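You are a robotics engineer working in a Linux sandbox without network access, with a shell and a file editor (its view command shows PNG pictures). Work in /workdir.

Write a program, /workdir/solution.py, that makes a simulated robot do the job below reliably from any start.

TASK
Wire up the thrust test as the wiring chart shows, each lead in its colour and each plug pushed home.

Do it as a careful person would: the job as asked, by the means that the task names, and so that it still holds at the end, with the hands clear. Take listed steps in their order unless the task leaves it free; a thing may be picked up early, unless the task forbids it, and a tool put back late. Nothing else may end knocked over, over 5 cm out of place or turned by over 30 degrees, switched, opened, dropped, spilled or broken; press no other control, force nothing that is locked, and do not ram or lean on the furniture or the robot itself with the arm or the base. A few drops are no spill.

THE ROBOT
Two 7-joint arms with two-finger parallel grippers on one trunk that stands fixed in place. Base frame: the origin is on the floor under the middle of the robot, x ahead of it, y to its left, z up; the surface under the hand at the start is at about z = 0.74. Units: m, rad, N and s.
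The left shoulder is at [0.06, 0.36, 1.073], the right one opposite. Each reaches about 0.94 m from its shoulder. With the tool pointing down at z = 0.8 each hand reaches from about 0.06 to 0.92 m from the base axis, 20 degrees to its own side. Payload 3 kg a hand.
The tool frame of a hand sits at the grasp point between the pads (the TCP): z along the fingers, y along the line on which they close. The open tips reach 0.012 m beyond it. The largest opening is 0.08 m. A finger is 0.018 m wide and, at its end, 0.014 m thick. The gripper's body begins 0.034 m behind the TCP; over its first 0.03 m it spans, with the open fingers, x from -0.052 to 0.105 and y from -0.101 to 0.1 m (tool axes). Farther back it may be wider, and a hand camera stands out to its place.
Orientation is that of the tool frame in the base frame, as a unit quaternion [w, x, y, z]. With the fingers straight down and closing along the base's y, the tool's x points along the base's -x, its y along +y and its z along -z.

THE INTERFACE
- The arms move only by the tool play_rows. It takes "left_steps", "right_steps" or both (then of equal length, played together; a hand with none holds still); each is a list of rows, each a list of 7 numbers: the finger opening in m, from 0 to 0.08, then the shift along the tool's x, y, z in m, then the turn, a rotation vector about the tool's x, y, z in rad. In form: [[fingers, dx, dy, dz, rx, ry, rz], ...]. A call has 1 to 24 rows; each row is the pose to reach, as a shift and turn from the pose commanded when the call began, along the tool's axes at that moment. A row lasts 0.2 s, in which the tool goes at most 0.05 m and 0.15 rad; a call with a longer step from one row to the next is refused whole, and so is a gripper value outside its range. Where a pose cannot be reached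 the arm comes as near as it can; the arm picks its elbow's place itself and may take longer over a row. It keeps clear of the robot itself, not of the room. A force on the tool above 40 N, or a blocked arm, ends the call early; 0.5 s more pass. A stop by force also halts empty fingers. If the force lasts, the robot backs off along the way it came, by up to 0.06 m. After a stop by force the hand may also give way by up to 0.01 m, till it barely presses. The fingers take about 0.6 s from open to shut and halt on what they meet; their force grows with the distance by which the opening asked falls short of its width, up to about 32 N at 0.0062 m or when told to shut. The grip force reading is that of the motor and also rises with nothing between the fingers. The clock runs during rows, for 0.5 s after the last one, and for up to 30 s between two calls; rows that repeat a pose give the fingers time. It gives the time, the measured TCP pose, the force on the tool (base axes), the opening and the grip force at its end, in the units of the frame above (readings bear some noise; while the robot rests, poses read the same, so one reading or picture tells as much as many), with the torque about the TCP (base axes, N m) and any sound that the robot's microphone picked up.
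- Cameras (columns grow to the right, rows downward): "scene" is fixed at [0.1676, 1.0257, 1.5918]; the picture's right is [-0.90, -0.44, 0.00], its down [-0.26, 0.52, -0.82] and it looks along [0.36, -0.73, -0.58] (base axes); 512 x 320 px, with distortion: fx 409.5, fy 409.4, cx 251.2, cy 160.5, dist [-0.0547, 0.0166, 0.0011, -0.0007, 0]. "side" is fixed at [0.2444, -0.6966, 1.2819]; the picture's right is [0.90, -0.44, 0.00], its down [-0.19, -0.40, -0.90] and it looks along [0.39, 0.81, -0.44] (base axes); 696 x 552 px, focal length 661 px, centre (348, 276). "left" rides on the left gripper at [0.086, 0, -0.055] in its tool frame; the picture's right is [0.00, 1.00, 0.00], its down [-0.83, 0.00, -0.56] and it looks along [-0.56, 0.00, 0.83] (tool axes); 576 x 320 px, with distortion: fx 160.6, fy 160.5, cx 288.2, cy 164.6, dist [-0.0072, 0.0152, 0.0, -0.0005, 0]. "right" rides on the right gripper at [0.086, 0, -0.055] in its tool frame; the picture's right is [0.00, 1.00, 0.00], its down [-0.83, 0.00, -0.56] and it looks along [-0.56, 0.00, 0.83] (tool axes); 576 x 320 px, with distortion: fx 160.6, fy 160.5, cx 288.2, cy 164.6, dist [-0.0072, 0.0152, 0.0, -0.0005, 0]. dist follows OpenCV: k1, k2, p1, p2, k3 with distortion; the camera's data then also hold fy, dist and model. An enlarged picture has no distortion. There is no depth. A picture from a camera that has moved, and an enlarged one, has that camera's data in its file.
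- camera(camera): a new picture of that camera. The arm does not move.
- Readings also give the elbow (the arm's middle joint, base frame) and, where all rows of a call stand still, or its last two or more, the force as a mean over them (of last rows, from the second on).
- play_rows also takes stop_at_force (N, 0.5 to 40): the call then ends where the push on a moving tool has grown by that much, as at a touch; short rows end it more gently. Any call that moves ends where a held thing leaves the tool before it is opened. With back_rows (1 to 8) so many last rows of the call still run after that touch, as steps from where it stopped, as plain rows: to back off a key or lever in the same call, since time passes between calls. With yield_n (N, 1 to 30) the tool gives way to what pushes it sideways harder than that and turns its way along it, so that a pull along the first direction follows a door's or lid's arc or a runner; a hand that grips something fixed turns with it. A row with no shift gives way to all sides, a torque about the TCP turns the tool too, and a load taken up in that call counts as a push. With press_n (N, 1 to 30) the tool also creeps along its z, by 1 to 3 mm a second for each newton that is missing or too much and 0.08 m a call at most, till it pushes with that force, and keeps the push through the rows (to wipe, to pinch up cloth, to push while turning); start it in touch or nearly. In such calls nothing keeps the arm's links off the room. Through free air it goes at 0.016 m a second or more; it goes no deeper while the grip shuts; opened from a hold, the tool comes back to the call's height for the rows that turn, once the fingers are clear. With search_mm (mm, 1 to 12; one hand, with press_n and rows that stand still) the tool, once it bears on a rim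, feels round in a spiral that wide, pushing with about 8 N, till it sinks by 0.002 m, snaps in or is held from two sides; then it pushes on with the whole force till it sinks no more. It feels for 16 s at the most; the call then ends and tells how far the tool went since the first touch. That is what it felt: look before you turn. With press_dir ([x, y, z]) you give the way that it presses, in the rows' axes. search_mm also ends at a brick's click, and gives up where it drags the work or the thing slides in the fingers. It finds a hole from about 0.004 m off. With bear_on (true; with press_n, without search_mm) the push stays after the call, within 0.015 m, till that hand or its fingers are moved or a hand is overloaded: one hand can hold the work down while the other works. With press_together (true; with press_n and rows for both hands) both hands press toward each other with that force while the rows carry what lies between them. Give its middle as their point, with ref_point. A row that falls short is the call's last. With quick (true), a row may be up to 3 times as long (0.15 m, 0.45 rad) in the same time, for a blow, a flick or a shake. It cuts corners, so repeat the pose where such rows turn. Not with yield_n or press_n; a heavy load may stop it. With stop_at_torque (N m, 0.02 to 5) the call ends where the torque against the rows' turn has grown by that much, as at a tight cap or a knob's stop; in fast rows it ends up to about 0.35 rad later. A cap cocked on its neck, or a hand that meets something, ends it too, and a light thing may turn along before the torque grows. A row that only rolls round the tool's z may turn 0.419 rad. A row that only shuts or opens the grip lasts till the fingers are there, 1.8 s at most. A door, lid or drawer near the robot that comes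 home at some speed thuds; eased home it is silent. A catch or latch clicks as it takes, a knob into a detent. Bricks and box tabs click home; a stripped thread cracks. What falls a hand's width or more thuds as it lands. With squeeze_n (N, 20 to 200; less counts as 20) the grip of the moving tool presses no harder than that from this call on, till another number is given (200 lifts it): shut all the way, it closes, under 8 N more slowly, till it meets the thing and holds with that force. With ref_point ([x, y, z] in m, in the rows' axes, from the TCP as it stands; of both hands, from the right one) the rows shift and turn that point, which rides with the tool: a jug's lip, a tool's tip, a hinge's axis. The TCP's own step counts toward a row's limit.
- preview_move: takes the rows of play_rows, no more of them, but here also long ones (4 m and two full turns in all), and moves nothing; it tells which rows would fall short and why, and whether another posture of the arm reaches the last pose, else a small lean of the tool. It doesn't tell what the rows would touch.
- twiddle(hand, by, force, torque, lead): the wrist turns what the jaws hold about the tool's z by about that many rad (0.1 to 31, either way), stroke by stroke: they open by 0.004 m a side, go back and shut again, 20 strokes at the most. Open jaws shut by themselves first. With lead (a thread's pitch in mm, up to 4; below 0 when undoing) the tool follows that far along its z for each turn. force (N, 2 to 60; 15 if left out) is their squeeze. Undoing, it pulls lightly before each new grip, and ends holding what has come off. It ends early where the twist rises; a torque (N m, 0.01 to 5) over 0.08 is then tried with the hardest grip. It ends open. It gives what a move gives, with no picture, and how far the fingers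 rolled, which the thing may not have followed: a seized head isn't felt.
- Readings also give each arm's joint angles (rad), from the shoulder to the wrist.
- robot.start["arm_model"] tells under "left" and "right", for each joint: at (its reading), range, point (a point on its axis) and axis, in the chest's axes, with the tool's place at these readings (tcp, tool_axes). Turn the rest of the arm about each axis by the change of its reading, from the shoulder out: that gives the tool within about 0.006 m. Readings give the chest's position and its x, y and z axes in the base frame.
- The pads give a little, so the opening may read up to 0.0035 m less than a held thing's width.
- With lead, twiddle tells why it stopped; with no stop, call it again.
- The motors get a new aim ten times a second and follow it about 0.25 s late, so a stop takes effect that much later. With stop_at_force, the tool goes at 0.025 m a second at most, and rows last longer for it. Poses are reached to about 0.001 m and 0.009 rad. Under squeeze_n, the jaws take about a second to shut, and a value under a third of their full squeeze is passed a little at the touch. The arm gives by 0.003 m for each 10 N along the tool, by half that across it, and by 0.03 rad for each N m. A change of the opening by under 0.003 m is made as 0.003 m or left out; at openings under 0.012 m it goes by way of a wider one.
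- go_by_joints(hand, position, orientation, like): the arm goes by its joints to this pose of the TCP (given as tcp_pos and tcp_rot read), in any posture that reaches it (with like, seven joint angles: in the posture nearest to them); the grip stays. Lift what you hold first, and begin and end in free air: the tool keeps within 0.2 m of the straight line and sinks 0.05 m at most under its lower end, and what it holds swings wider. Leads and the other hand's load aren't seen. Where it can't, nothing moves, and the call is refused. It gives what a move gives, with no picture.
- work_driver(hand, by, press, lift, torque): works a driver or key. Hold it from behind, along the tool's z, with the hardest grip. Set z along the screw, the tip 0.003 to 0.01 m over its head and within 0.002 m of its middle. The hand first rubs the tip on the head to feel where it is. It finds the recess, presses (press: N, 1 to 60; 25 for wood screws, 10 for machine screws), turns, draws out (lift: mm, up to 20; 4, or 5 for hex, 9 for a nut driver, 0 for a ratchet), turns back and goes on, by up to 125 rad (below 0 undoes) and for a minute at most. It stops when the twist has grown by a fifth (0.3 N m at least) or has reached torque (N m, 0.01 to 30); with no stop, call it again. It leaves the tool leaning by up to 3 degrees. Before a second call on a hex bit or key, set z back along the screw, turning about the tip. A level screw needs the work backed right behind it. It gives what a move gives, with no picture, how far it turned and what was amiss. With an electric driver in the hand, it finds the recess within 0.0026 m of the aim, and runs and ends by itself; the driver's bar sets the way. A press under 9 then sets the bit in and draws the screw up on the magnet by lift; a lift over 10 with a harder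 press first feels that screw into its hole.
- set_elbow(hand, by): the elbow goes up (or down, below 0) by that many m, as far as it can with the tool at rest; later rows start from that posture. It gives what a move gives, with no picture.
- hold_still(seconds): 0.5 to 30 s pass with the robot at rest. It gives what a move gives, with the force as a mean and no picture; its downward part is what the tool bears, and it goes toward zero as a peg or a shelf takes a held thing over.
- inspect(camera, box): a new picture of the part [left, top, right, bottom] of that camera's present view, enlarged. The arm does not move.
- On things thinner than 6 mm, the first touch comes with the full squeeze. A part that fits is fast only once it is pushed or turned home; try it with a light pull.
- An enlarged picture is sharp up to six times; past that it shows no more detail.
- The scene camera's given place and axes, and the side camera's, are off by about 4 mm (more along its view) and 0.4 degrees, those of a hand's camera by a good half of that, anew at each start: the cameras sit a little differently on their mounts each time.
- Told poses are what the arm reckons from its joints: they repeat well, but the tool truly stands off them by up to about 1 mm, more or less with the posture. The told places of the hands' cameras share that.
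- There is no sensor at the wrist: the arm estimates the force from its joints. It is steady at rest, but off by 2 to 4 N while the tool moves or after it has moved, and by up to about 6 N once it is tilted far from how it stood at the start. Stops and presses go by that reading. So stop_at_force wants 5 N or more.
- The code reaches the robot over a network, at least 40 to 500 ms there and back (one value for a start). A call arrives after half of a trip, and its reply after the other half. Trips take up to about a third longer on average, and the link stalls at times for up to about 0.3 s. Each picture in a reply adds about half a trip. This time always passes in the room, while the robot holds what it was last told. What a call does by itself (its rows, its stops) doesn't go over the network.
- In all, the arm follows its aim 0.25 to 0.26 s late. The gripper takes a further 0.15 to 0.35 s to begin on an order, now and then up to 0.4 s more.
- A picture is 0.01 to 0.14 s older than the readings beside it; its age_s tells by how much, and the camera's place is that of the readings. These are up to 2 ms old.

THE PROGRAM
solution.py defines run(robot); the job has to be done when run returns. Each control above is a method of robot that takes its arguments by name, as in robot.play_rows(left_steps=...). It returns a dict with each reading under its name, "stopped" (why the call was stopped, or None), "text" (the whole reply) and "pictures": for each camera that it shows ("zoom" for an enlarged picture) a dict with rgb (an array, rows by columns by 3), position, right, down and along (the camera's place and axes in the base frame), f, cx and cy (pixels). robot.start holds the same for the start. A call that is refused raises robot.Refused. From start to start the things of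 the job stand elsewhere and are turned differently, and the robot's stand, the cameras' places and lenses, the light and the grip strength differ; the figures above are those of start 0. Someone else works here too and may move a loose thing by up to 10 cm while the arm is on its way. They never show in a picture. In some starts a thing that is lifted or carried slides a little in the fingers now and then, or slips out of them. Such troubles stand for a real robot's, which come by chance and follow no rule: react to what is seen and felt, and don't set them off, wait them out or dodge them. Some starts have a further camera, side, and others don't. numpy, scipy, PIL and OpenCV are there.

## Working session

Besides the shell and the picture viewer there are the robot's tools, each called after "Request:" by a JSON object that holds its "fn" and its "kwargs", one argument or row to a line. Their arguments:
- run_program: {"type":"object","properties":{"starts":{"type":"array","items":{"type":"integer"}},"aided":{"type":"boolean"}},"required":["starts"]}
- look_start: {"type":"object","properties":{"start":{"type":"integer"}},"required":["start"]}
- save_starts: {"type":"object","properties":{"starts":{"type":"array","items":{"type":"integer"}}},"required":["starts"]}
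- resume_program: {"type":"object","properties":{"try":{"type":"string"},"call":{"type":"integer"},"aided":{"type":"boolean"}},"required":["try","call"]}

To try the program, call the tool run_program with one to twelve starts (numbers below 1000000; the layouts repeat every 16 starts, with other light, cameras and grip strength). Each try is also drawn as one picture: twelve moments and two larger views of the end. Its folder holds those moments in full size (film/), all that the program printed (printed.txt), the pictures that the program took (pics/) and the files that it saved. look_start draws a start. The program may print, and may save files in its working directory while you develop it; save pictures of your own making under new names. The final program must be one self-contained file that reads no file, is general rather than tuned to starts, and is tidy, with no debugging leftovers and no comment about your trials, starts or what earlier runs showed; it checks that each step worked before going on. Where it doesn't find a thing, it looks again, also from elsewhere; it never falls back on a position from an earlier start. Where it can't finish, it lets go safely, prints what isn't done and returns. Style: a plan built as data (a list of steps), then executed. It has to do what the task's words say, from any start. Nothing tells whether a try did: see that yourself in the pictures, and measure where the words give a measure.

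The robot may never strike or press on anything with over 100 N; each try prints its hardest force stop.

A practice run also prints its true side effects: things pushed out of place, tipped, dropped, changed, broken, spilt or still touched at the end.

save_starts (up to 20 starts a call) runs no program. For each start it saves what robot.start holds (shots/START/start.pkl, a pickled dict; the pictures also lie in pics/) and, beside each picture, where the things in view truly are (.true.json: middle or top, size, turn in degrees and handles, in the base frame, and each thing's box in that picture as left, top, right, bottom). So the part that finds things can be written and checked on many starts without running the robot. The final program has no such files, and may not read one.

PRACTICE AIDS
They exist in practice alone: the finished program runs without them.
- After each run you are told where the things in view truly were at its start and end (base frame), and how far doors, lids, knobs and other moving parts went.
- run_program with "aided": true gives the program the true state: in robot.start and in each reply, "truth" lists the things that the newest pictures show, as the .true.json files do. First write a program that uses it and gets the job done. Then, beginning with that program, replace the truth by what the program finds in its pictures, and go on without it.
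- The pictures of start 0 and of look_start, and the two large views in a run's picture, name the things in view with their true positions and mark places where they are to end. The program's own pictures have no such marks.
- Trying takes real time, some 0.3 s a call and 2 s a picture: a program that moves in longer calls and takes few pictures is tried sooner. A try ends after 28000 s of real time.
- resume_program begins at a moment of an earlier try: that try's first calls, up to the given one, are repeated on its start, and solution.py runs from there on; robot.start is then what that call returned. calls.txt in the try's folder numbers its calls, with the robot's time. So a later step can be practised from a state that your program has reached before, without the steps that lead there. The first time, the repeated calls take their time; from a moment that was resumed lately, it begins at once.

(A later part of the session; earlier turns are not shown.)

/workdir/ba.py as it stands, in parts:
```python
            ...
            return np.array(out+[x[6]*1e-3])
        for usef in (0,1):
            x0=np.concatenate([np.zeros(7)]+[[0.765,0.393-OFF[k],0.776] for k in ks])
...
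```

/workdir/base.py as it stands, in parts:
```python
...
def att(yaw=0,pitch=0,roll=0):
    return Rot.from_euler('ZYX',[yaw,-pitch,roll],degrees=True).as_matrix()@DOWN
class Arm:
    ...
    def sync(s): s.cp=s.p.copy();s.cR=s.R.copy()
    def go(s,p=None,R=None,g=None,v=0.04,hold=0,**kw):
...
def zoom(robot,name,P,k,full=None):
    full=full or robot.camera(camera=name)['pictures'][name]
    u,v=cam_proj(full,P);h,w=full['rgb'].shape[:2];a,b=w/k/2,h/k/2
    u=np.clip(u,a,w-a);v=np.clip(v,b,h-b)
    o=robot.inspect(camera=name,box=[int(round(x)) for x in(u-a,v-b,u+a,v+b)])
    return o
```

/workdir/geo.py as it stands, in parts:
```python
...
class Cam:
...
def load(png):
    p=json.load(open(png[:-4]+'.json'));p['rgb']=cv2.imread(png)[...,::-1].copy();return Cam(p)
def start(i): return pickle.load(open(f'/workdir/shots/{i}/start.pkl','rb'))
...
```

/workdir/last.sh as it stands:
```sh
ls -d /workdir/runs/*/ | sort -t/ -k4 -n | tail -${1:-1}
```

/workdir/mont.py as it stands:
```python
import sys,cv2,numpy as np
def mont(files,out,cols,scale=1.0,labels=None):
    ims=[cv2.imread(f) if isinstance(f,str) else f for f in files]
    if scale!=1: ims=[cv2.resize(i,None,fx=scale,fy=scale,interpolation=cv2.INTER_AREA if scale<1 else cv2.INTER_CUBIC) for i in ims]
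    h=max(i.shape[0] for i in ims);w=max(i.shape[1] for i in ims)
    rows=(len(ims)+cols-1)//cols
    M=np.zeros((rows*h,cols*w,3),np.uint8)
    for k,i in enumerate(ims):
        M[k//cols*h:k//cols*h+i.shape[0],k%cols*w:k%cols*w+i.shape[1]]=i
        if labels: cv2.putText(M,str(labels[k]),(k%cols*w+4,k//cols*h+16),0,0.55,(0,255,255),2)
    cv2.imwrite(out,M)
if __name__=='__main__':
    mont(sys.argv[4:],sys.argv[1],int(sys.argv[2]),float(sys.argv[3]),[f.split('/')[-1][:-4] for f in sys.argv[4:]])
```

View /workdir/v/a.png

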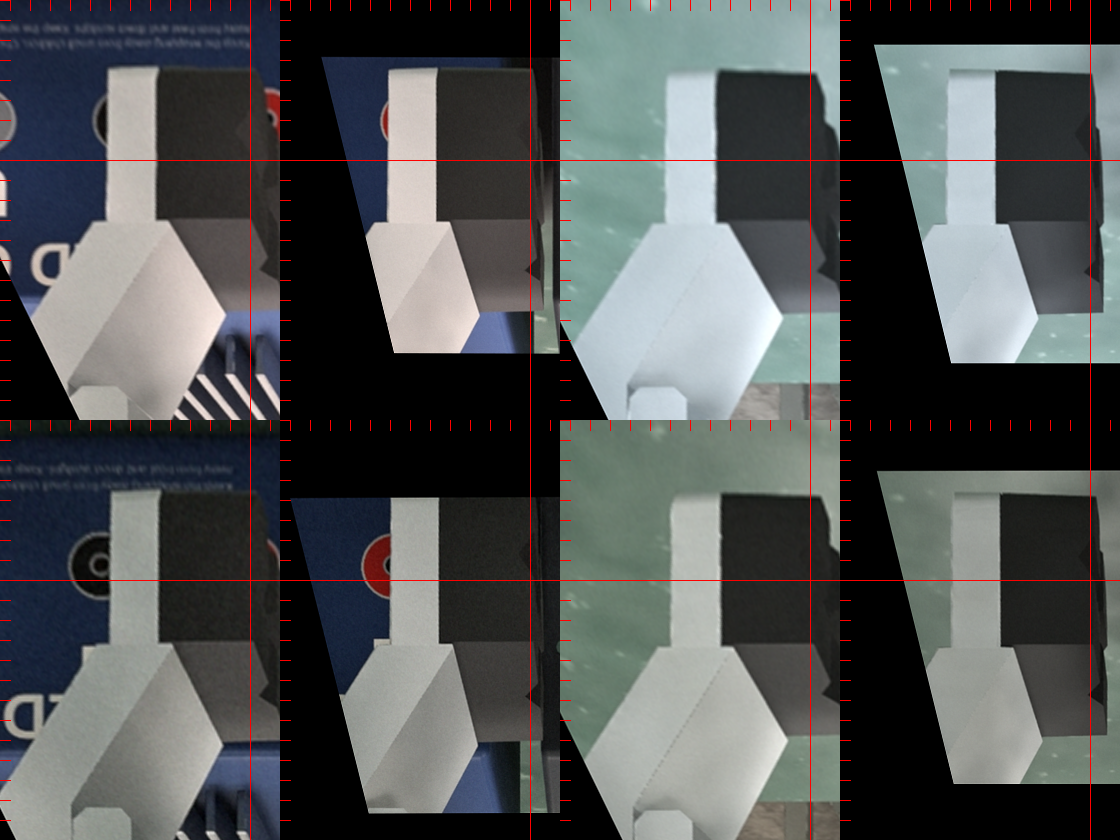

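```bash
cd /workdir; python3 - <<'E'
import pickle
from geo import *
from scipy.spatial.transform import Rotation as Rot
s_,c_=0.5621,0.8271
M=np.array([[0,1,0],[-c_,0,-s_],[-s_,0,c_]]);U,_,V=np.linalg.svd(M);M=U@V
np.set_printoptions(precision=2,suppress=True,linewidth=200)
for d in ('runs/005_start0','runs/005_start16'):
    log=pickle.load(open(d+'/log.pkl','rb'))
    for side in('left','right'):
        a=[];b=[];r=[]
        for l in log:
            if l[0]!=side:continue
            c=Cam(l[5]);Rt=c.R.T@M
            e=c.p-l[3]-Rt@[.086,0,-.055];a.append(e*1e3);b.append(Rt.T@e*1e3);r.append(np.degrees(Rot.from_matrix(Rt.T@l[4]).as_rotvec()))
        print(side,'base',np.mean(a,0),np.std(a,0),'tool',np.mean(b,0),np.std(b,0),'rot',np.mean(r,0),np.std(r,0))
        if side=='right' and d.endswith('t0'): print(np.array(b).T)
for i in range(6):
    s=start(i)
    for side in('left','right'):
        c=Cam(s['pictures'][side]);Rt=c.R.T@M;print(i,side,Rt.T@(c.p-s[side+'_tcp_pos'])*1e3-[86,0,-55],(np.array(s['arm_model'][side]['tcp'])+s['chest position']-s[side+'_tcp_pos'])*1e3)
E
```

```text
left base [ 0.09 -0.31 -0.26] [0.26 0.31 0.21] tool [-0.01 -0.31  0.3 ] [0.21 0.33 0.2 ] rot [-0.11 -0.01  0.03] [0.07 0.08 0.09]
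right base [ 1.13 -0.3  -1.1 ] [0.27 0.3  0.35] tool [-0.71 -0.32  1.33] [0.45 0.47 0.24] rot [-0.08  0.    0.02] [0.1  0.1  0.11]
[[-1.19 -1.19 -1.19 -1.19 -0.59 -0.63 -0.37 -0.63 -0.98 -0.83 -0.25 -0.77 -0.64 -0.83 -0.75 -0.86 -1.47  0.65 -0.7   0.12 -0.58 -0.82]
 [-0.26 -0.26 -0.26 -0.26 -0.59 -0.29 -0.53 -0.19 -0.7  -0.4  -0.3   0.03 -0.18 -0.72 -0.61  0.21 -1.06  0.17 -1.29  1.   -0.81  0.12]
 [ 1.32  1.32  1.32  1.32  0.92  1.63  1.25  1.16  1.13  1.19  1.52  1.1   1.38  1.68  1.37  1.01  1.4   1.57  2.02  1.33  1.19  1.11]]
left base [ 0.15  0.02 -0.1 ] [0.18 0.55 0.24] tool [-0.16 -0.02  0.16] [0.22 0.51 0.25] rot [ 0.01  0.12 -0.01] [0.05 0.05 0.07]
right base [ 0.54 -0.39 -0.76] [0.22 0.33 0.31] tool [-0.23 -0.39  0.85] [0.27 0.39 0.33] rot [0.03 0.1  0.01] [0.06 0.05 0.06]
0 left [-0.09 -0.44  0.41] [ 0.1 -0.3  0. ]
0 right [-1.3  -0.34  1.3 ] [ 0.1 -0.1 -0.1]
1 left [-0.95 -0.05  0.03] [-0.1 -0.1  0.1]
1 right [0.27 0.62 1.06] [-0.2  0.   0.1]
2 left [-0.47  0.25 -0.  ] [ 0.2 -0.3 -0.1]
2 right [ 0.35 -0.17  1.12] [ 0.1 -0.1 -0.1]
3 left [-0.74  0.3   0.44] [ 0.1  0.1 -0.2]
3 right [ 0.3 -0.1  1. ] [-0.1  0.   0. ]
4 left [-0.55 -0.18  0.41] [-0.2  0.1  0. ]
4 right [-0.3   0.78  1.04] [0.1 0.2 0.2]
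5 left [-0.32 -0.28  0.27] [-0.1  0.2 -0. ]
5 right [-0.92  0.59  0.87] [0.1 0.2 0. ]
```

```bash
cd /workdir; sed -e "s/            c=Cam(l\[5\])/            c=Cam(l[5]);c.p=l[3]+c.R.T@M@[.086,0,-.055]/" -e "s/^OFF=.*/OFF=np.array([0,.043,.124,.167,.210,.253,.296,.339,.412,.455,.498,.541,.625,.668])+.008\ns_,c_=0.5621,0.8271;M=np.array([[0,1,0],[-c_,0,-s_],[-s_,0,c_]]);U,_,V=np.linalg.svd(M);M=U@V/" -e "s/ba.pkl/ba2.pkl/" -e "s/for usef in (0,1)/for usef in (0,)/" ba.py > ba2.py; python3 ba2.py runs/005_start0 runs/005_start16
```

```text
runs/005_start0 left 82 rms 0.271 t [-0.03  2.44  4.78] r [-0.06  0.08  0.12] f -0.0
    {0: [759.6, 383.7, 779.9], 2: [759.5, 259.7, 779.9], 3: [759.5, 216.8, 779.9], 4: [759.7, 173.9, 779.9], 5: [759.8, 130.9, 779.9], 6: [759.8, 88.0, 780.0], 8: [760.2, -28.1, 780.0], 9: [761.0, -71.4, 779.7], 10: [756.2, -112.8, 782.0]}
runs/005_start0 right 64 rms 0.262 t [ 0.89 -0.07 -3.77] r [ 0.04  0.25 -0.03] f -0.0
    {2: [763.1, 261.4, 780.0], 3: [764.0, 217.9, 779.6], 4: [760.0, 172.9, 781.4], 5: [759.1, 129.5, 781.7], 6: [759.4, 86.7, 781.6], 8: [759.7, -29.2, 781.5], 9: [759.8, -72.2, 781.4], 10: [759.8, -115.2, 781.4], 12: [759.9, -242.1, 781.3]}
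runs/005_start16 left 84 rms 0.295 t [-0.76  1.99 -3.93] r [ 0.16  0.03 -0.26] f 0.0
    {0: [760.4, 383.7, 780.2], 2: [760.1, 259.6, 780.5], 3: [760.3, 216.7, 780.5], 4: [760.0, 173.8, 780.6], 5: [760.1, 130.8, 780.7], 6: [760.5, 87.8, 780.5], 8: [760.8, -28.4, 780.4], 9: [761.9, -71.8, 780.0], 10: [758.9, -114.2, 781.4]}
runs/005_start16 right 65 rms 0.218 t [ 0.45 -0.21 -0.4 ] r [-0.24  0.29 -0.15] f -0.0
    {2: [757.6, 257.8, 781.2], 3: [757.6, 215.2, 781.2], 4: [758.6, 172.8, 780.9], 5: [759.3, 130.0, 780.6], 6: [759.6, 87.1, 780.5], 8: [759.4, -28.8, 780.6], 9: [759.5, -71.8, 780.5], 10: [759.5, -114.7, 780.5], 12: [759.8, -241.5, 780.4]}
```

```bash
cd /workdir; cat base.py > solution.py; cat >> solution.py <<'E'
def brief(A,o,tag):
    extra={k:v for k,v in o.items() if not k.startswith(('left_','right_','chest')) and k not in('text','pictures','truth','clock') and 'allow' not in k}
    print(tag,'p',A.p,'cmd',A.cp.round(4),'F',A.F,'w',A.w,'ff',o[A.side+'_finger_force'],extra)
def plugs(o,name): return [(t['centre'],t['yaw'],t['tilt']) for t in o['truth'] if t['name']==name+' plug']
def run(robot):
    L=Arm(robot,'left');R=Arm(robot,'right');P=20
    R.go([0.5,-0.35,1.1])
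    def do(name,near,sy,tag):
        o=robot.camera(camera='side')
        c,yaw,t=min(plugs(o,name),key=lambda p:np.linalg.norm(np.array(p[0][:2])-near))
        print(plugs(o,name))
        a=yaw+90;a=(a+90)%180-90;d=np.array([np.cos(np.radians(a)),np.sin(np.radians(a)),0])
        G=np.array(c)-d*0.008
        L.go([*G[:2],0.82],att(a,P),g=0.028)
        L.go([*G[:2],0.762])
        o=L.go([*G[:2],0.748],v=0.003,stop_at_force=5);brief(L,o,'touch')
        o=L.go(L.cp+[0,0,0.001],hold=1);brief(L,o,'up')
        o=L.go(g=0,hold=5);brief(L,o,'grip')
        zg=L.p[2]-0.7465
        zoom(robot,'left',L.p+[0,0,-0.005],5)
        o=L.go(L.cp+[0,0,0.07],v=0.02);brief(L,o,'lift')
        o=L.go([0.76-0.018-0.018-0.02,sy,0.82],att(0,P),v=0.02)
        zoom(robot,'left',L.p+[0,0,-0.005],5)
        o=L.go([0.76-0.018-0.018-0.004,sy,0.78+zg],v=0.02,hold=1);brief(L,o,'pre')
        o=zoom(robot,'side',L.p,5);print(plugs(o,name))
        o=L.go(L.cp+[0.026,0,0],v=0.003,stop_at_force=8);brief(L,o,'in')
        o=L.go(hold=10,press_n=28,press_dir=[float(x) for x in L.cR.T@[1,0,0]]);L.sync();brief(L,o,'press');print(o['text'][:200])
        o=zoom(robot,'side',L.p,5);print(plugs(o,name))
        o=L.go(g=0.022,hold=4);brief(L,o,'open')
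        o=L.go(L.cp+[-0.005,0,0.07],v=0.02)
        o=zoom(robot,'side',[0.7,sy,0.76],2);print(plugs(o,name))
    do('red',[0.681,0.175],0.2597,'a')
    do('red',[0.701,0.223],0.3837,'b')
    do('green',[0.595,0.259],0.1308,'c')
E
```

```text
(no output)
```

Request:
{"fn": "run_program", "kwargs": {
  "starts": [0],
  "aided": true
}}

```text
start 0: the program ran to its end; ended at 87 s after 70 calls; force stops 1, the hardest at 80 N; side effects: none; picture: runs/006_start0/film.png
truly, at the start (base frame, m): black lead middle [0.502, 0.347, 0.743]; black plug middle [0.576, 0.41, 0.746], turned -65.0 degrees; black plug middle [0.598, 0.363, 0.746], turned -65.0 degrees; green lead middle [0.492, 0.231, 0.742]; green plug middle [0.569, 0.304, 0.746], turned -60.0 degrees; green plug middle [0.595, 0.259, 0.746], turned -60.0 degrees; red lead middle [0.601, 0.221, 0.745]; red plug middle [0.701, 0.223, 0.746], turned -112.0 degrees; red plug middle [0.681, 0.175, 0.746], turned -113.0 degrees; yellow lead middle [0.55, 0.067, 0.742]; yellow plug middle [0.648, 0.098, 0.746], turned -87.0 degrees; yellow plug middle [0.65, 0.046, 0.746], turned -87.0 degrees; white lead middle [0.557, -0.029, 0.742]; white plug middle [0.664, 0.01, 0.746], turned -83.0 degrees; white plug middle [0.671, -0.042, 0.746], turned -83.0 degrees; blue lead middle [0.591, -0.152, 0.743]
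truly, at the end (base frame, m): black lead middle [0.502, 0.347, 0.743]; black plug middle [0.576, 0.41, 0.746], turned -65.0 degrees; black plug middle [0.598, 0.363, 0.746], turned -65.0 degrees; green lead middle [0.604, 0.164, 0.753]; green plug middle [0.571, 0.307, 0.747], turned -5.0 degrees; green plug middle [0.747, 0.131, 0.78], turned -91.0 degrees; red lead middle [0.736, 0.185, 0.789]; red plug middle [0.733, 0.222, 0.766], turned -66.0 degrees; red plug middle [0.75, 0.259, 0.78], turned -89.0 degrees; yellow lead middle [0.55, 0.067, 0.742]; yellow plug middle [0.648, 0.098, 0.746], turned -87.0 degrees; yellow plug middle [0.65, 0.046, 0.746], turned -87.0 degrees; white lead middle [0.557, -0.029, 0.742]; white plug middle [0.664, 0.01, 0.746], turned -83.0 degrees; white plug middle [0.671, -0.042, 0.746], turned -83.0 degrees; blue lead middle [0.591, -0.152, 0.743]
 w 0.0221 ff 0.1 {'stopped': None, 'stops so far': '1, the hardest at 80 N'}
[([0.708, 0.229, 0.747], -151.0, 90), ([0.75, 0.259, 0.78], -90.0, 90)]
[([0.569, 0.304, 0.746], -60.0, 90), ([0.595, 0.259, 0.746], -60.0, 90)]
touch p [0.5889 0.2547 0.7546] cmd [0.5889 0.2547 0.7546] F [0.9 1.6 0.5] w 0.0281 ff 0.1 {'stopped': "stopped in row 4 (left hand): the force on the tool changed by as much as was asked; the commanded pose now lies on the row's line, as far along as the tool got", 'stops so far': '1, the hardest at 80 N', 'stopped in row 4 (left hand)': "the force on the tool changed by as much as was asked; the commanded pose now lies on the row's line, as far along as the tool got"}
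up p [0.5886 0.2547 0.7556] cmd [0.5889 0.2547 0.7556] F [ 1.2  0.6 -0.2] w 0.0281 ff 0.1 {'stopped': None, 'stops so far': '1, the hardest at 80 N'}
grip p [0.5886 0.2548 0.7556] cmd [0.5889 0.2547 0.7556] F [ 1.1  0.6 -0.4] w 0.0117 ff 32.0 {'stopped': None, 'stops so far': '1, the hardest at 80 N'}
lift p [0.5888 0.2553 0.8251] cmd [0.5889 0.2547 0.8256] F [-0.8 -0.4  1.3] w 0.0117 ff 31.9 {'stopped': None, 'stops so far': '1, the hardest at 80 N'}
pre p [0.7201 0.1309 0.7894] cmd [0.72   0.1308 0.7891] F [ 0.  -2.   2.4] w 0.0117 ff 32.2 {'stopped': None, 'stops so far': '1, the hardest at 80 N'}
[([0.571, 0.307, 0.747], -13.0, 90), ([0.728, 0.13, 0.78], -90.0, 90)]
in p [0.7357 0.131  0.7888] cmd [0.7357 0.131  0.7888] F [ 1.3  1.7 -1.3] w 0.0117 ff 31.5 {'stopped': "stopped in row 7 (left hand): the force on the tool changed by as much as was asked; the commanded pose now lies on the row's line, as far along as the tool got", 'stops so far': '1, the hardest at 80 N', 'stopped in row 7 (left hand)': "the force on the tool changed by as much as was asked; the commanded pose now lies on the row's line, as far along as the tool got"}
press p [0.7413 0.1307 0.7876] cmd [0.7413 0.1307 0.7876] F [-28.7   4.5   6. ] w 0.012 ff 32.2 {'stopped': None, 'stops so far': '1, the hardest at 80 N'}
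clock: 80.6
left_tcp_pos: [0.7413, 0.1307, 0.7876]
left_tcp_rot: [0.163, 0.0, 0.987, 0.002]
left_ft_force: [-28.7, 4.5, 6.0]
left_mean force: [-22.88, 4.05, 4.4]
left_wrist_torque: [0.02, 0.42, 0.12]

[([0.571, 0.307, 0.747], -7.0, 90), ([0.747, 0.13, 0.78], -90.0, 91)]
open p [0.7407 0.1309 0.7877] cmd [0.7413 0.1307 0.7876] F [ 0.3 -0.7  0.9] w 0.0218 ff 0.1 {'stopped': None, 'stops so far': '1, the hardest at 80 N'}
[([0.571, 0.307, 0.747], -5.0, 90), ([0.747, 0.131, 0.78], -91.0, 90)]
```

```bash
cd /workdir; d=$(./last.sh); grep -v "^left_\|^clock" $d/printed.txt | cut -c1-260; python3 mont.py v/a.png 5 0.65 $d/pics/*zoom.png
```

```text
[([0.701, 0.223, 0.746], -112.0, 90), ([0.681, 0.175, 0.746], -113.0, 90)]
touch p [0.6733 0.1782 0.7543] cmd [0.6733 0.1782 0.7543] F [-0.3  0.2  0.2] w 0.0281 ff 0.1 {'stopped': "stopped in row 5 (left hand): the force on the tool changed by as much as was asked; the commanded pose now lies on the row's line, as far along as the to
up p [0.6732 0.1782 0.7554] cmd [0.6733 0.1782 0.7553] F [-2.2  0.4  0.2] w 0.0281 ff 0.0 {'stopped': None}
grip p [0.6732 0.1782 0.7553] cmd [0.6733 0.1782 0.7553] F [-2.4  0.3  0.3] w 0.0117 ff 32.1 {'stopped': None}
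lift p [0.673  0.1778 0.8254] cmd [0.6733 0.1782 0.8253] F [-1.5 -0.7 -0.3] w 0.0117 ff 31.9 {'stopped': None}
pre p [0.7199 0.2591 0.7882] cmd [0.72   0.2597 0.7888] F [ 0.3 -0.5  0.7] w 0.0117 ff 32.1 {'stopped': None}
[([0.706, 0.229, 0.747], -146.0, 90), ([0.728, 0.258, 0.78], -90.0, 90)]
in p [0.7256 0.2601 0.7877] cmd [0.7256 0.2601 0.7877] F [-2.8 -0.4  1.3] w 0.0117 ff 31.9 {'stopped': "stopped in row 4 (left hand): the force on the tool changed by as much as was asked; the commanded pose now lies on the row's line, as far along as the tool
press p [0.7438 0.2603 0.7882] cmd [0.7438 0.2603 0.7882] F [-24.9   3.4   7.3] w 0.0117 ff 32.3 {'stopped': None, 'heard': 'snap'}
[([0.708, 0.229, 0.747], -151.0, 90), ([0.75, 0.259, 0.78], -90.0, 90)]
open p [0.7439 0.2603 0.7882] cmd [0.7438 0.2603 0.7882] F [-0.4  0.7  1.2] w 0.0216 ff 0.2 {'stopped': None}
[([0.708, 0.229, 0.747], -151.0, 90), ([0.75, 0.259, 0.78], -90.0, 90)]
[([0.708, 0.229, 0.747], -151.0, 90), ([0.75, 0.259, 0.78], -90.0, 90)]
touch p [0.7059 0.2364 0.8159] cmd [0.7059 0.2364 0.8159] F [-2.5  1.1  2.7] w 0.0278 ff 0.0 {'stopped': "stopped in row 3 (left hand): the force on the tool changed by as much as was asked; the commanded pose now lies on the row's line, as far along as the to
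up p [0.7054 0.2364 0.8171] cmd [0.7059 0.2364 0.8169] F [-1.3  0.2  1.8] w 0.0278 ff 0.0 {'stopped': None, 'stops so far': '1, the hardest at 80 N'}
grip p [0.7055 0.2364 0.8171] cmd [0.7059 0.2364 0.8169] F [-1.2  0.2  1.8] w 0.0 ff 24.5 {'stopped': None, 'stops so far': '1, the hardest at 80 N'}
lift p [0.7057 0.2368 0.887 ] cmd [0.7059 0.2364 0.8869] F [0.5 1.  2.1] w 0.0 ff 25.1 {'stopped': None, 'stops so far': '1, the hardest at 80 N'}
pre p [0.7205 0.3839 0.8498] cmd [0.72   0.3837 0.8506] F [-0.3 -0.5 -0.5] w 0.0 ff 25.2 {'stopped': None, 'stops so far': '1, the hardest at 80 N'}
[([0.708, 0.229, 0.747], -151.0, 90), ([0.75, 0.259, 0.78], -90.0, 90)]
in p [0.7467 0.3834 0.8494] cmd [0.746  0.3837 0.8506] F [-2.  -0.3  0.5] w 0.0 ff 25.4 {'stopped': None, 'stops so far': '1, the hardest at 80 N'}
press p [0.7893 0.3833 0.8494] cmd [0.7893 0.3833 0.8494] F [ 0.3 -0.7  0.7] w 0.0 ff 24.6 {'stopped': None, 'stops so far': '1, the hardest at 80 N'}
[([0.708, 0.229, 0.747], -151.0, 90), ([0.75, 0.259, 0.78], -90.0, 90)]
open p [0.7896 0.3833 0.8493] cmd [0.7893 0.3833 0.8494] F [-0.2 -1.   1. ] w 0.0221 ff 0.1 {'stopped': None, 'stops so far': '1, the hardest at 80 N'}
[([0.708, 0.229, 0.747], -151.0, 90), ([0.75, 0.259, 0.78], -90.0, 90)]
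[([0.569, 0.304, 0.746], -60.0, 90), ([0.595, 0.259, 0.746], -60.0, 90)]
touch p [0.5889 0.2547 0.7546] cmd [0.5889 0.2547 0.7546] F [0.9 1.6 0.5] w 0.0281 ff 0.1 {'stopped': "stopped in row 4 (left hand): the force on the tool changed by as much as was asked; the commanded pose now lies on the row's line, as far along as the tool 
up p [0.5886 0.2547 0.7556] cmd [0.5889 0.2547 0.7556] F [ 1.2  0.6 -0.2] w 0.0281 ff 0.1 {'stopped': None, 'stops so far': '1, the hardest at 80 N'}
grip p [0.5886 0.2548 0.7556] cmd [0.5889 0.2547 0.7556] F [ 1.1  0.6 -0.4] w 0.0117 ff 32.0 {'stopped': None, 'stops so far': '1, the hardest at 80 N'}
lift p [0.5888 0.2553 0.8251] cmd [0.5889 0.2547 0.8256] F [-0.8 -0.4  1.3] w 0.0117 ff 31.9 {'stopped': None, 'stops so far': '1, the hardest at 80 N'}
pre p [0.7201 0.1309 0.7894] cmd [0.72   0.1308 0.7891] F [ 0.  -2.   2.4] w 0.0117 ff 32.2 {'stopped': None, 'stops so far': '1, the hardest at 80 N'}
[([0.571, 0.307, 0.747], -13.0, 90), ([0.728, 0.13, 0.78], -90.0, 90)]
in p [0.7357 0.131  0.7888] cmd [0.7357 0.131  0.7888] F [ 1.3  1.7 -1.3] w 0.0117 ff 31.5 {'stopped': "stopped in row 7 (left hand): the force on the tool changed by as much as was asked; the commanded pose now lies on the row's line, as far along as the tool
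press p [0.7413 0.1307 0.7876] cmd [0.7413 0.1307 0.7876] F [-28.7   4.5   6. ] w 0.012 ff 32.2 {'stopped': None, 'stops so far': '1, the hardest at 80 N'}

[([0.571, 0.307, 0.747], -7.0, 90), ([0.747, 0.13, 0.78], -90.0, 91)]
open p [0.7407 0.1309 0.7877] cmd [0.7413 0.1307 0.7876] F [ 0.3 -0.7  0.9] w 0.0218 ff 0.1 {'stopped': None, 'stops so far': '1, the hardest at 80 N'}
[([0.571, 0.307, 0.747], -5.0, 90), ([0.747, 0.131, 0.78], -91.0, 90)]
```

View /workdir/v/a.png

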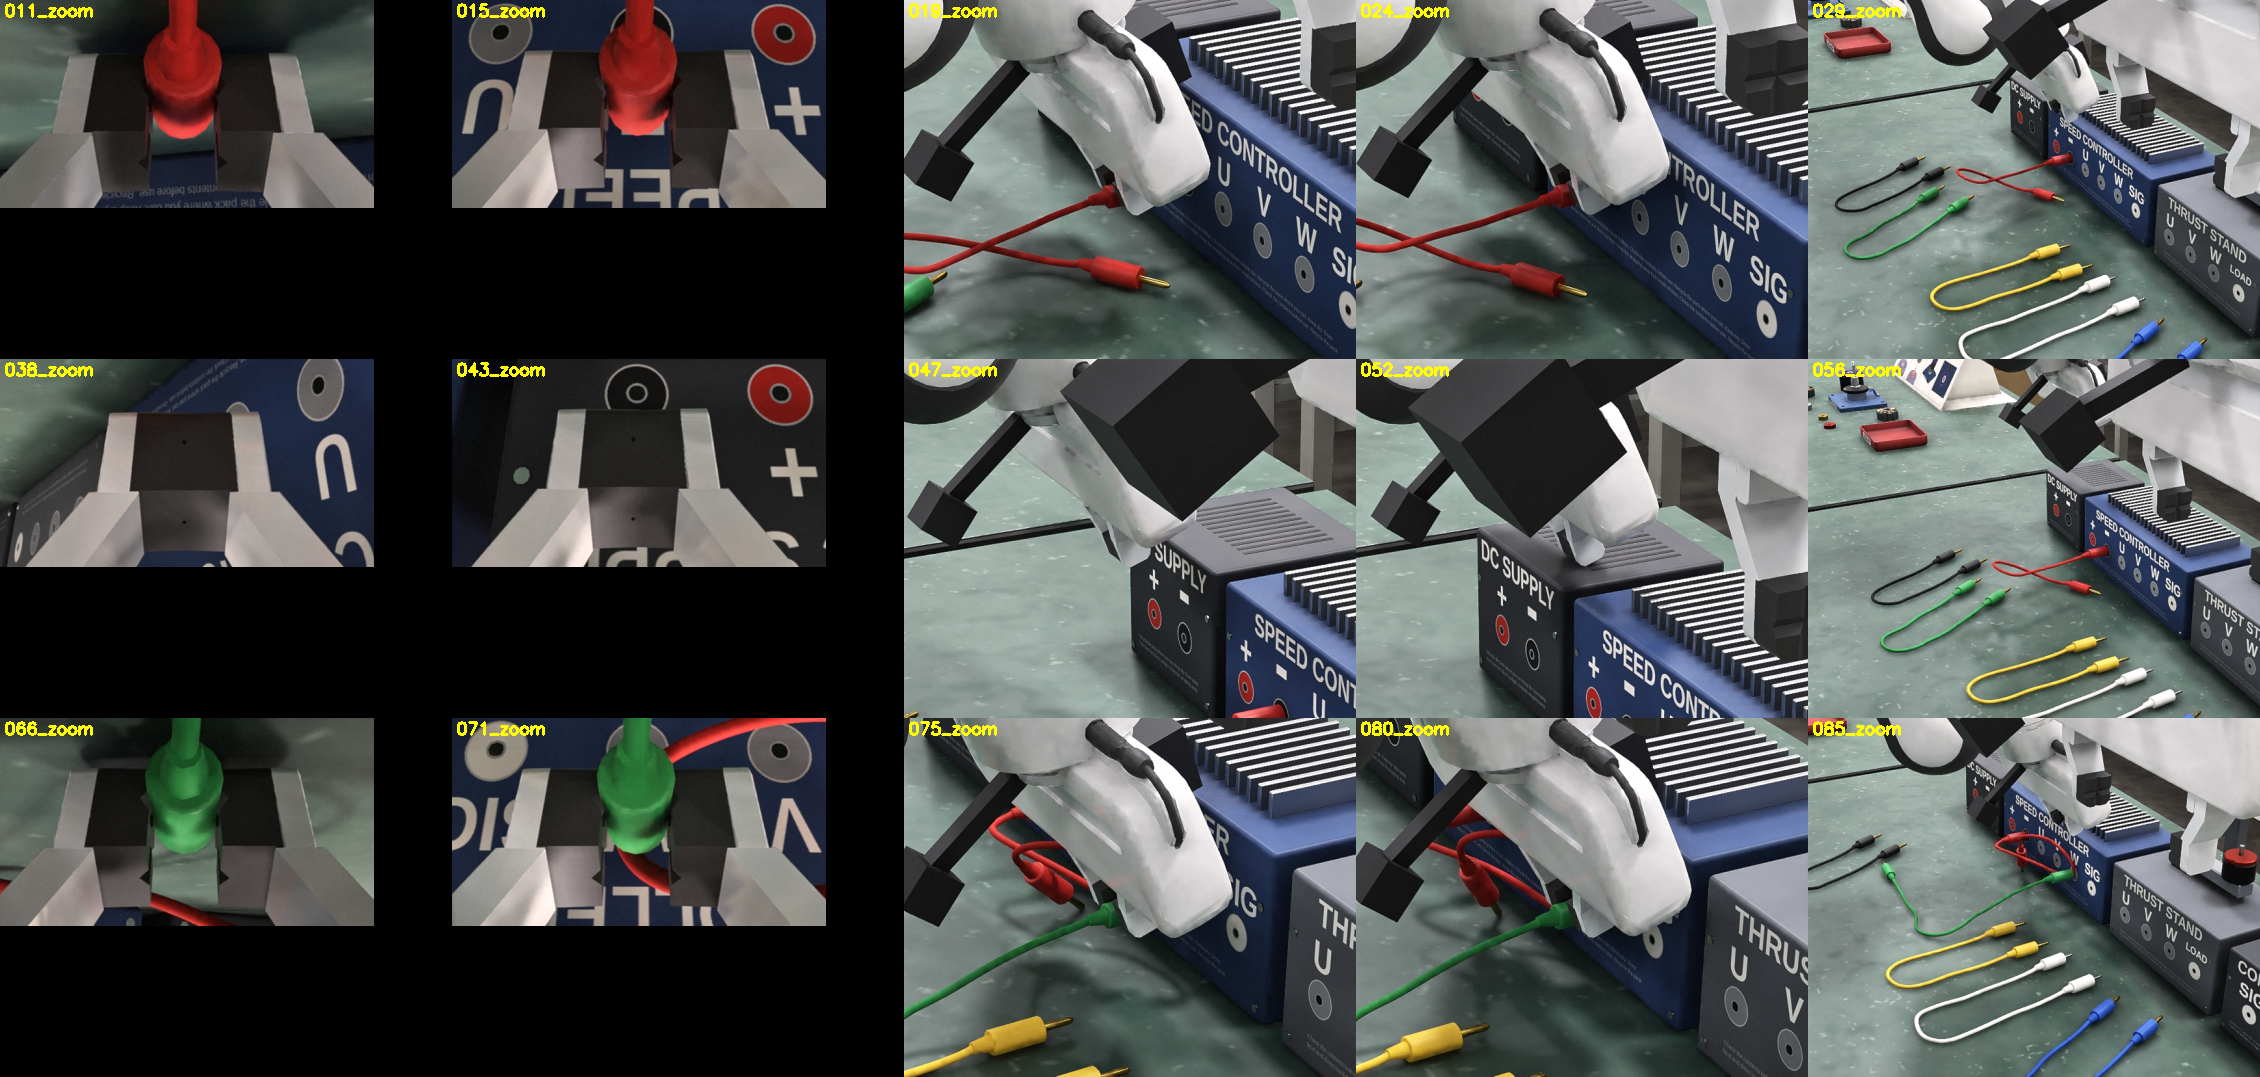

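```bash
cd /workdir; mkdir -p src; cat > src/a_core.py <<'E'
"""Wires up the thrust test: reads the chart, then plugs in every lead with the hands' cameras as guide."""
from dataclasses import dataclass

import cv2
import numpy as np
from scipy import ndimage
from scipy.optimize import least_squares, linear_sum_assignment
from scipy.spatial.transform import Rotation

X, Y, Z = np.eye(3)
TABLE = 0.74

# The hand camera in the tool frame: its place, and its right, down and along axes as rows.
CAMERA_AT = np.array([0.086, 0.0, -0.055])
CAMERA_AXES = Rotation.from_matrix([[0, 1, 0], [-0.8271, 0, -0.5621], [-0.5621, 0, 0.8271]]).as_matrix()
OPEN = 0.08


class Setback(Exception):
    """A step did not work; it may be tried again."""


def unit(v):
    return np.asarray(v, float) / max(np.linalg.norm(v), 1e-12)


def wrap(degrees):
    return (degrees + 180) % 360 - 180


def heading(v):
    return float(np.degrees(np.arctan2(v[1], v[0])))


def direction(yaw, rise=0.0):
    a, b = np.radians(yaw), np.radians(rise)
    return np.array([np.cos(a) * np.cos(b), np.sin(a) * np.cos(b), np.sin(b)])


def attitude(yaw, lean):
    """Tool axes with the fingers leaning `lean` degrees from straight down toward `yaw`, the camera behind."""
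    return Rotation.from_euler("ZY", [yaw, -lean], degrees=True).as_matrix() @ np.diag([-1.0, 1.0, -1.0])


def sample(image, uv):
    """Interpolated picture values at the pixel places uv (..., 2)."""
    uv = np.asarray(uv, np.float32)
    flat = uv.reshape(-1, 2)
    padded = np.zeros((-(-len(flat) // 1024) * 1024, 2), np.float32)
    padded[:len(flat)] = flat
    out = cv2.remap(image, padded.reshape(-1, 1024, 2), None, cv2.INTER_LINEAR, borderMode=cv2.BORDER_REPLICATE)
    return out.reshape(-1, *image.shape[2:])[:len(flat)].reshape(uv.shape[:-1] + image.shape[2:])


class View:
    """An enlarged picture of a hand camera, with the place of the camera and of the tool that carries it."""

    def __init__(self, picture, mount_error):
        self.rgb = np.asarray(picture["rgb"], np.float32)
        self.axes = Rotation.from_matrix([picture["right"], picture["down"], picture["along"]]).as_matrix()
        self.f = picture["f"]
        self.centre = np.array([picture["cx"], picture["cy"]])
        self.size = np.array(self.rgb.shape[1::-1])
        self.tool_rot = self.axes.T @ CAMERA_AXES
        self.tool_pos = np.asarray(picture["position"]) - self.tool_rot @ CAMERA_AT
        self.pos = self.tool_pos + self.tool_rot @ (CAMERA_AT + mount_error)

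    def project(self, points):
        local = (points - self.pos) @ self.axes.T
        return self.centre + self.f * local[..., :2] / np.maximum(local[..., 2:], 1e-4)

    def contains(self, uv, margin=1.0):
        return np.all((uv >= margin) & (uv <= self.size - 1 - margin), axis=-1)

    def ray(self, uv):
        xy = (np.asarray(uv) - self.centre) / self.f
        return np.concatenate([xy, np.ones(xy.shape[:-1] + (1,))], -1) @ self.axes

    def on_plane(self, uv, point, normal):
        ray = self.ray(uv)
        return self.pos + ray * (((point - self.pos) @ normal) / (ray @ normal))[..., None]

    def rectify(self, origin, per_column, per_row, columns, rows):
        """The picture as it lies on a plane, and where on that plane it shows anything."""
        u, v = np.meshgrid(np.arange(columns), np.arange(rows))
        uv = self.project(origin + u[..., None] * per_column + v[..., None] * per_row)
        return sample(self.rgb, uv), self.contains(uv)


class Hand:
    """One arm, moved to poses given in the base frame."""

    def __init__(self, robot, side):
        self.robot, self.side = robot, side
        self.sign = 1 if side == "left" else -1
        self.lens = robot.start["pictures"][side]
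        self.home_joints = list(robot.start[side + "_joint angles"])
        self.mount_error = np.zeros(3)
        self.opening = OPEN
        self.read(robot.start)
        self.pos, self.rot = self.told_pos, self.told_rot

    def read(self, reply):
        w, x, y, z = reply[self.side + "_tcp_rot"]
        self.told_rot = Rotation.from_quat([x, y, z, w]).as_matrix()
        self.told_pos = np.array(reply[self.side + "_tcp_pos"])
        self.force = np.array(reply[self.side + "_ft_force"])
        self.width = reply[self.side + "_grip_width"]
        self.stopped = reply["stopped"]
        self.heard = str(reply.get("heard") or "")

    def rows(self, poses):
        return [[float(v) for v in (self.opening, *self.rot.T @ (pos - self.pos),
                                    *Rotation.from_matrix(self.rot.T @ rot).as_rotvec())] for pos, rot in poses]

    def play(self, poses, **options):
        """Plays the poses as rows. True if the hand got to the last one."""
        heard = ""
        for first in range(0, len(poses), 18):
            part = poses[first:first + 18]
            self.read(self.robot.play_rows(**{self.side + "_steps": self.rows(part)}, **options))
            heard = self.heard = heard + self.heard
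            self.pos, self.rot = part[-1]
            off = Rotation.from_matrix(self.rot.T @ self.told_rot).magnitude()
            if self.stopped or np.linalg.norm(self.told_pos - self.pos) > 0.004 or off > 0.03:
                self.pos, self.rot = self.told_pos, self.told_rot
                return False
        return True

    def path(self, waypoints, step):
        """Poses along straight lines through the waypoints (place, attitude or None)."""
        poses, pos, rot = [], self.pos, self.rot
        for to_pos, to_rot in waypoints:
            to_pos, to_rot = np.asarray(to_pos, float), rot if to_rot is None else to_rot
            yaw, to_yaw = (wrap(heading(r[:, 1]) - 90 + 60 * self.sign) - 60 * self.sign for r in (rot, to_rot))
            spin = Rotation.from_euler("z", to_yaw - yaw, degrees=True)
            rest = Rotation.from_matrix((spin.as_matrix() @ rot).T @ to_rot).as_rotvec()
            angle = np.radians(abs(to_yaw - yaw)) + np.linalg.norm(rest)
            count = int(max(1, np.ceil(np.linalg.norm(to_pos - pos) / step), np.ceil(angle / 0.14)))
            for share in np.arange(1, count + 1) / count:
                turn = Rotation.from_euler("z", (to_yaw - yaw) * share, degrees=True).as_matrix()
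                poses.append((pos + (to_pos - pos) * share,
                              turn @ rot @ Rotation.from_rotvec(rest * share).as_matrix()))
            pos, rot = to_pos, to_rot
        return poses

    def go(self, *waypoints, step=0.045, **options):
        return self.play(self.path(waypoints, step), **options)

    def shift(self, by, **options):
        return self.go((self.pos + by, None), **options)

    def set_fingers(self, opening):
        self.opening = opening
        self.play([(self.pos, self.rot)] * 5)

    def look(self, point, zoom):
        """An enlarged picture around a point. It also tells where the tool stands."""
        local = CAMERA_AXES @ (self.rot.T @ (np.asarray(point) - self.pos) - CAMERA_AT - self.mount_error)
        size = np.array(self.lens["rgb"].shape[1::-1])
        middle = self.lens["f"] * local[:2] / max(local[2], 1e-3) + [self.lens["cx"], self.lens["cy"]]
        half = size / zoom / 2
        middle = np.clip(middle, half, size - half)
        box = [int(round(v)) for v in (*(middle - half), *(middle + half))]
        view = View(self.robot.inspect(camera=self.side, box=box)["pictures"]["zoom"], self.mount_error)
        self.pos, self.rot = view.tool_pos, view.tool_rot
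        return view


E
cat > build.sh <<'E'
cd /workdir; cat src/[a-y]_*.py "$@" > solution.py; python3 -m py_compile solution.py
E
chmod +x build.sh
cat > exp1.py <<'E'
def run(robot):
    L,R=Hand(robot,'left'),Hand(robot,'right')
    import pickle
    log=[]
    def shot(h,P,k,tag):
        v=h.look(np.array(P,float),k);log.append((h.side,tag,h.width,dict(rgb=v.rgb.astype(np.uint8),position=v.pos,right=v.axes[0],down=v.axes[1],along=v.axes[2],f=v.f,cx=v.centre[0],cy=v.centre[1])))
    R.go(([0.40,-0.5,1.1],attitude(0,0)))
    for h in (L,R):
        s=h.sign
        h.go(([0.58,0.22*s+0.04,1.0],attitude(0,-10)))
        shot(h,h.pos,2.5,'finger')
        for x in (0.49,0.68):
            for dy in (-0.13,0.13): shot(h,[x,h.pos[1]+dy,0.74],2.5,'table')
        h.go(([0.55,0.2*s+0.05,0.92],attitude(0,25)))
        for dy in (-0.11,0.11): shot(h,[0.79,h.pos[1]+dy,0.78],3,'panel')
        h.go(([0.62,0.05,1.2],attitude(0,45)))
        shot(h,[0.97,0.05,1.04],2.3,'chart')
        h.go(([0.40,0.5*s,1.1],attitude(0,0)))
    pickle.dump(log,open('log.pkl','wb'))
E
./build.sh exp1.py
```

```text
(no output)
```

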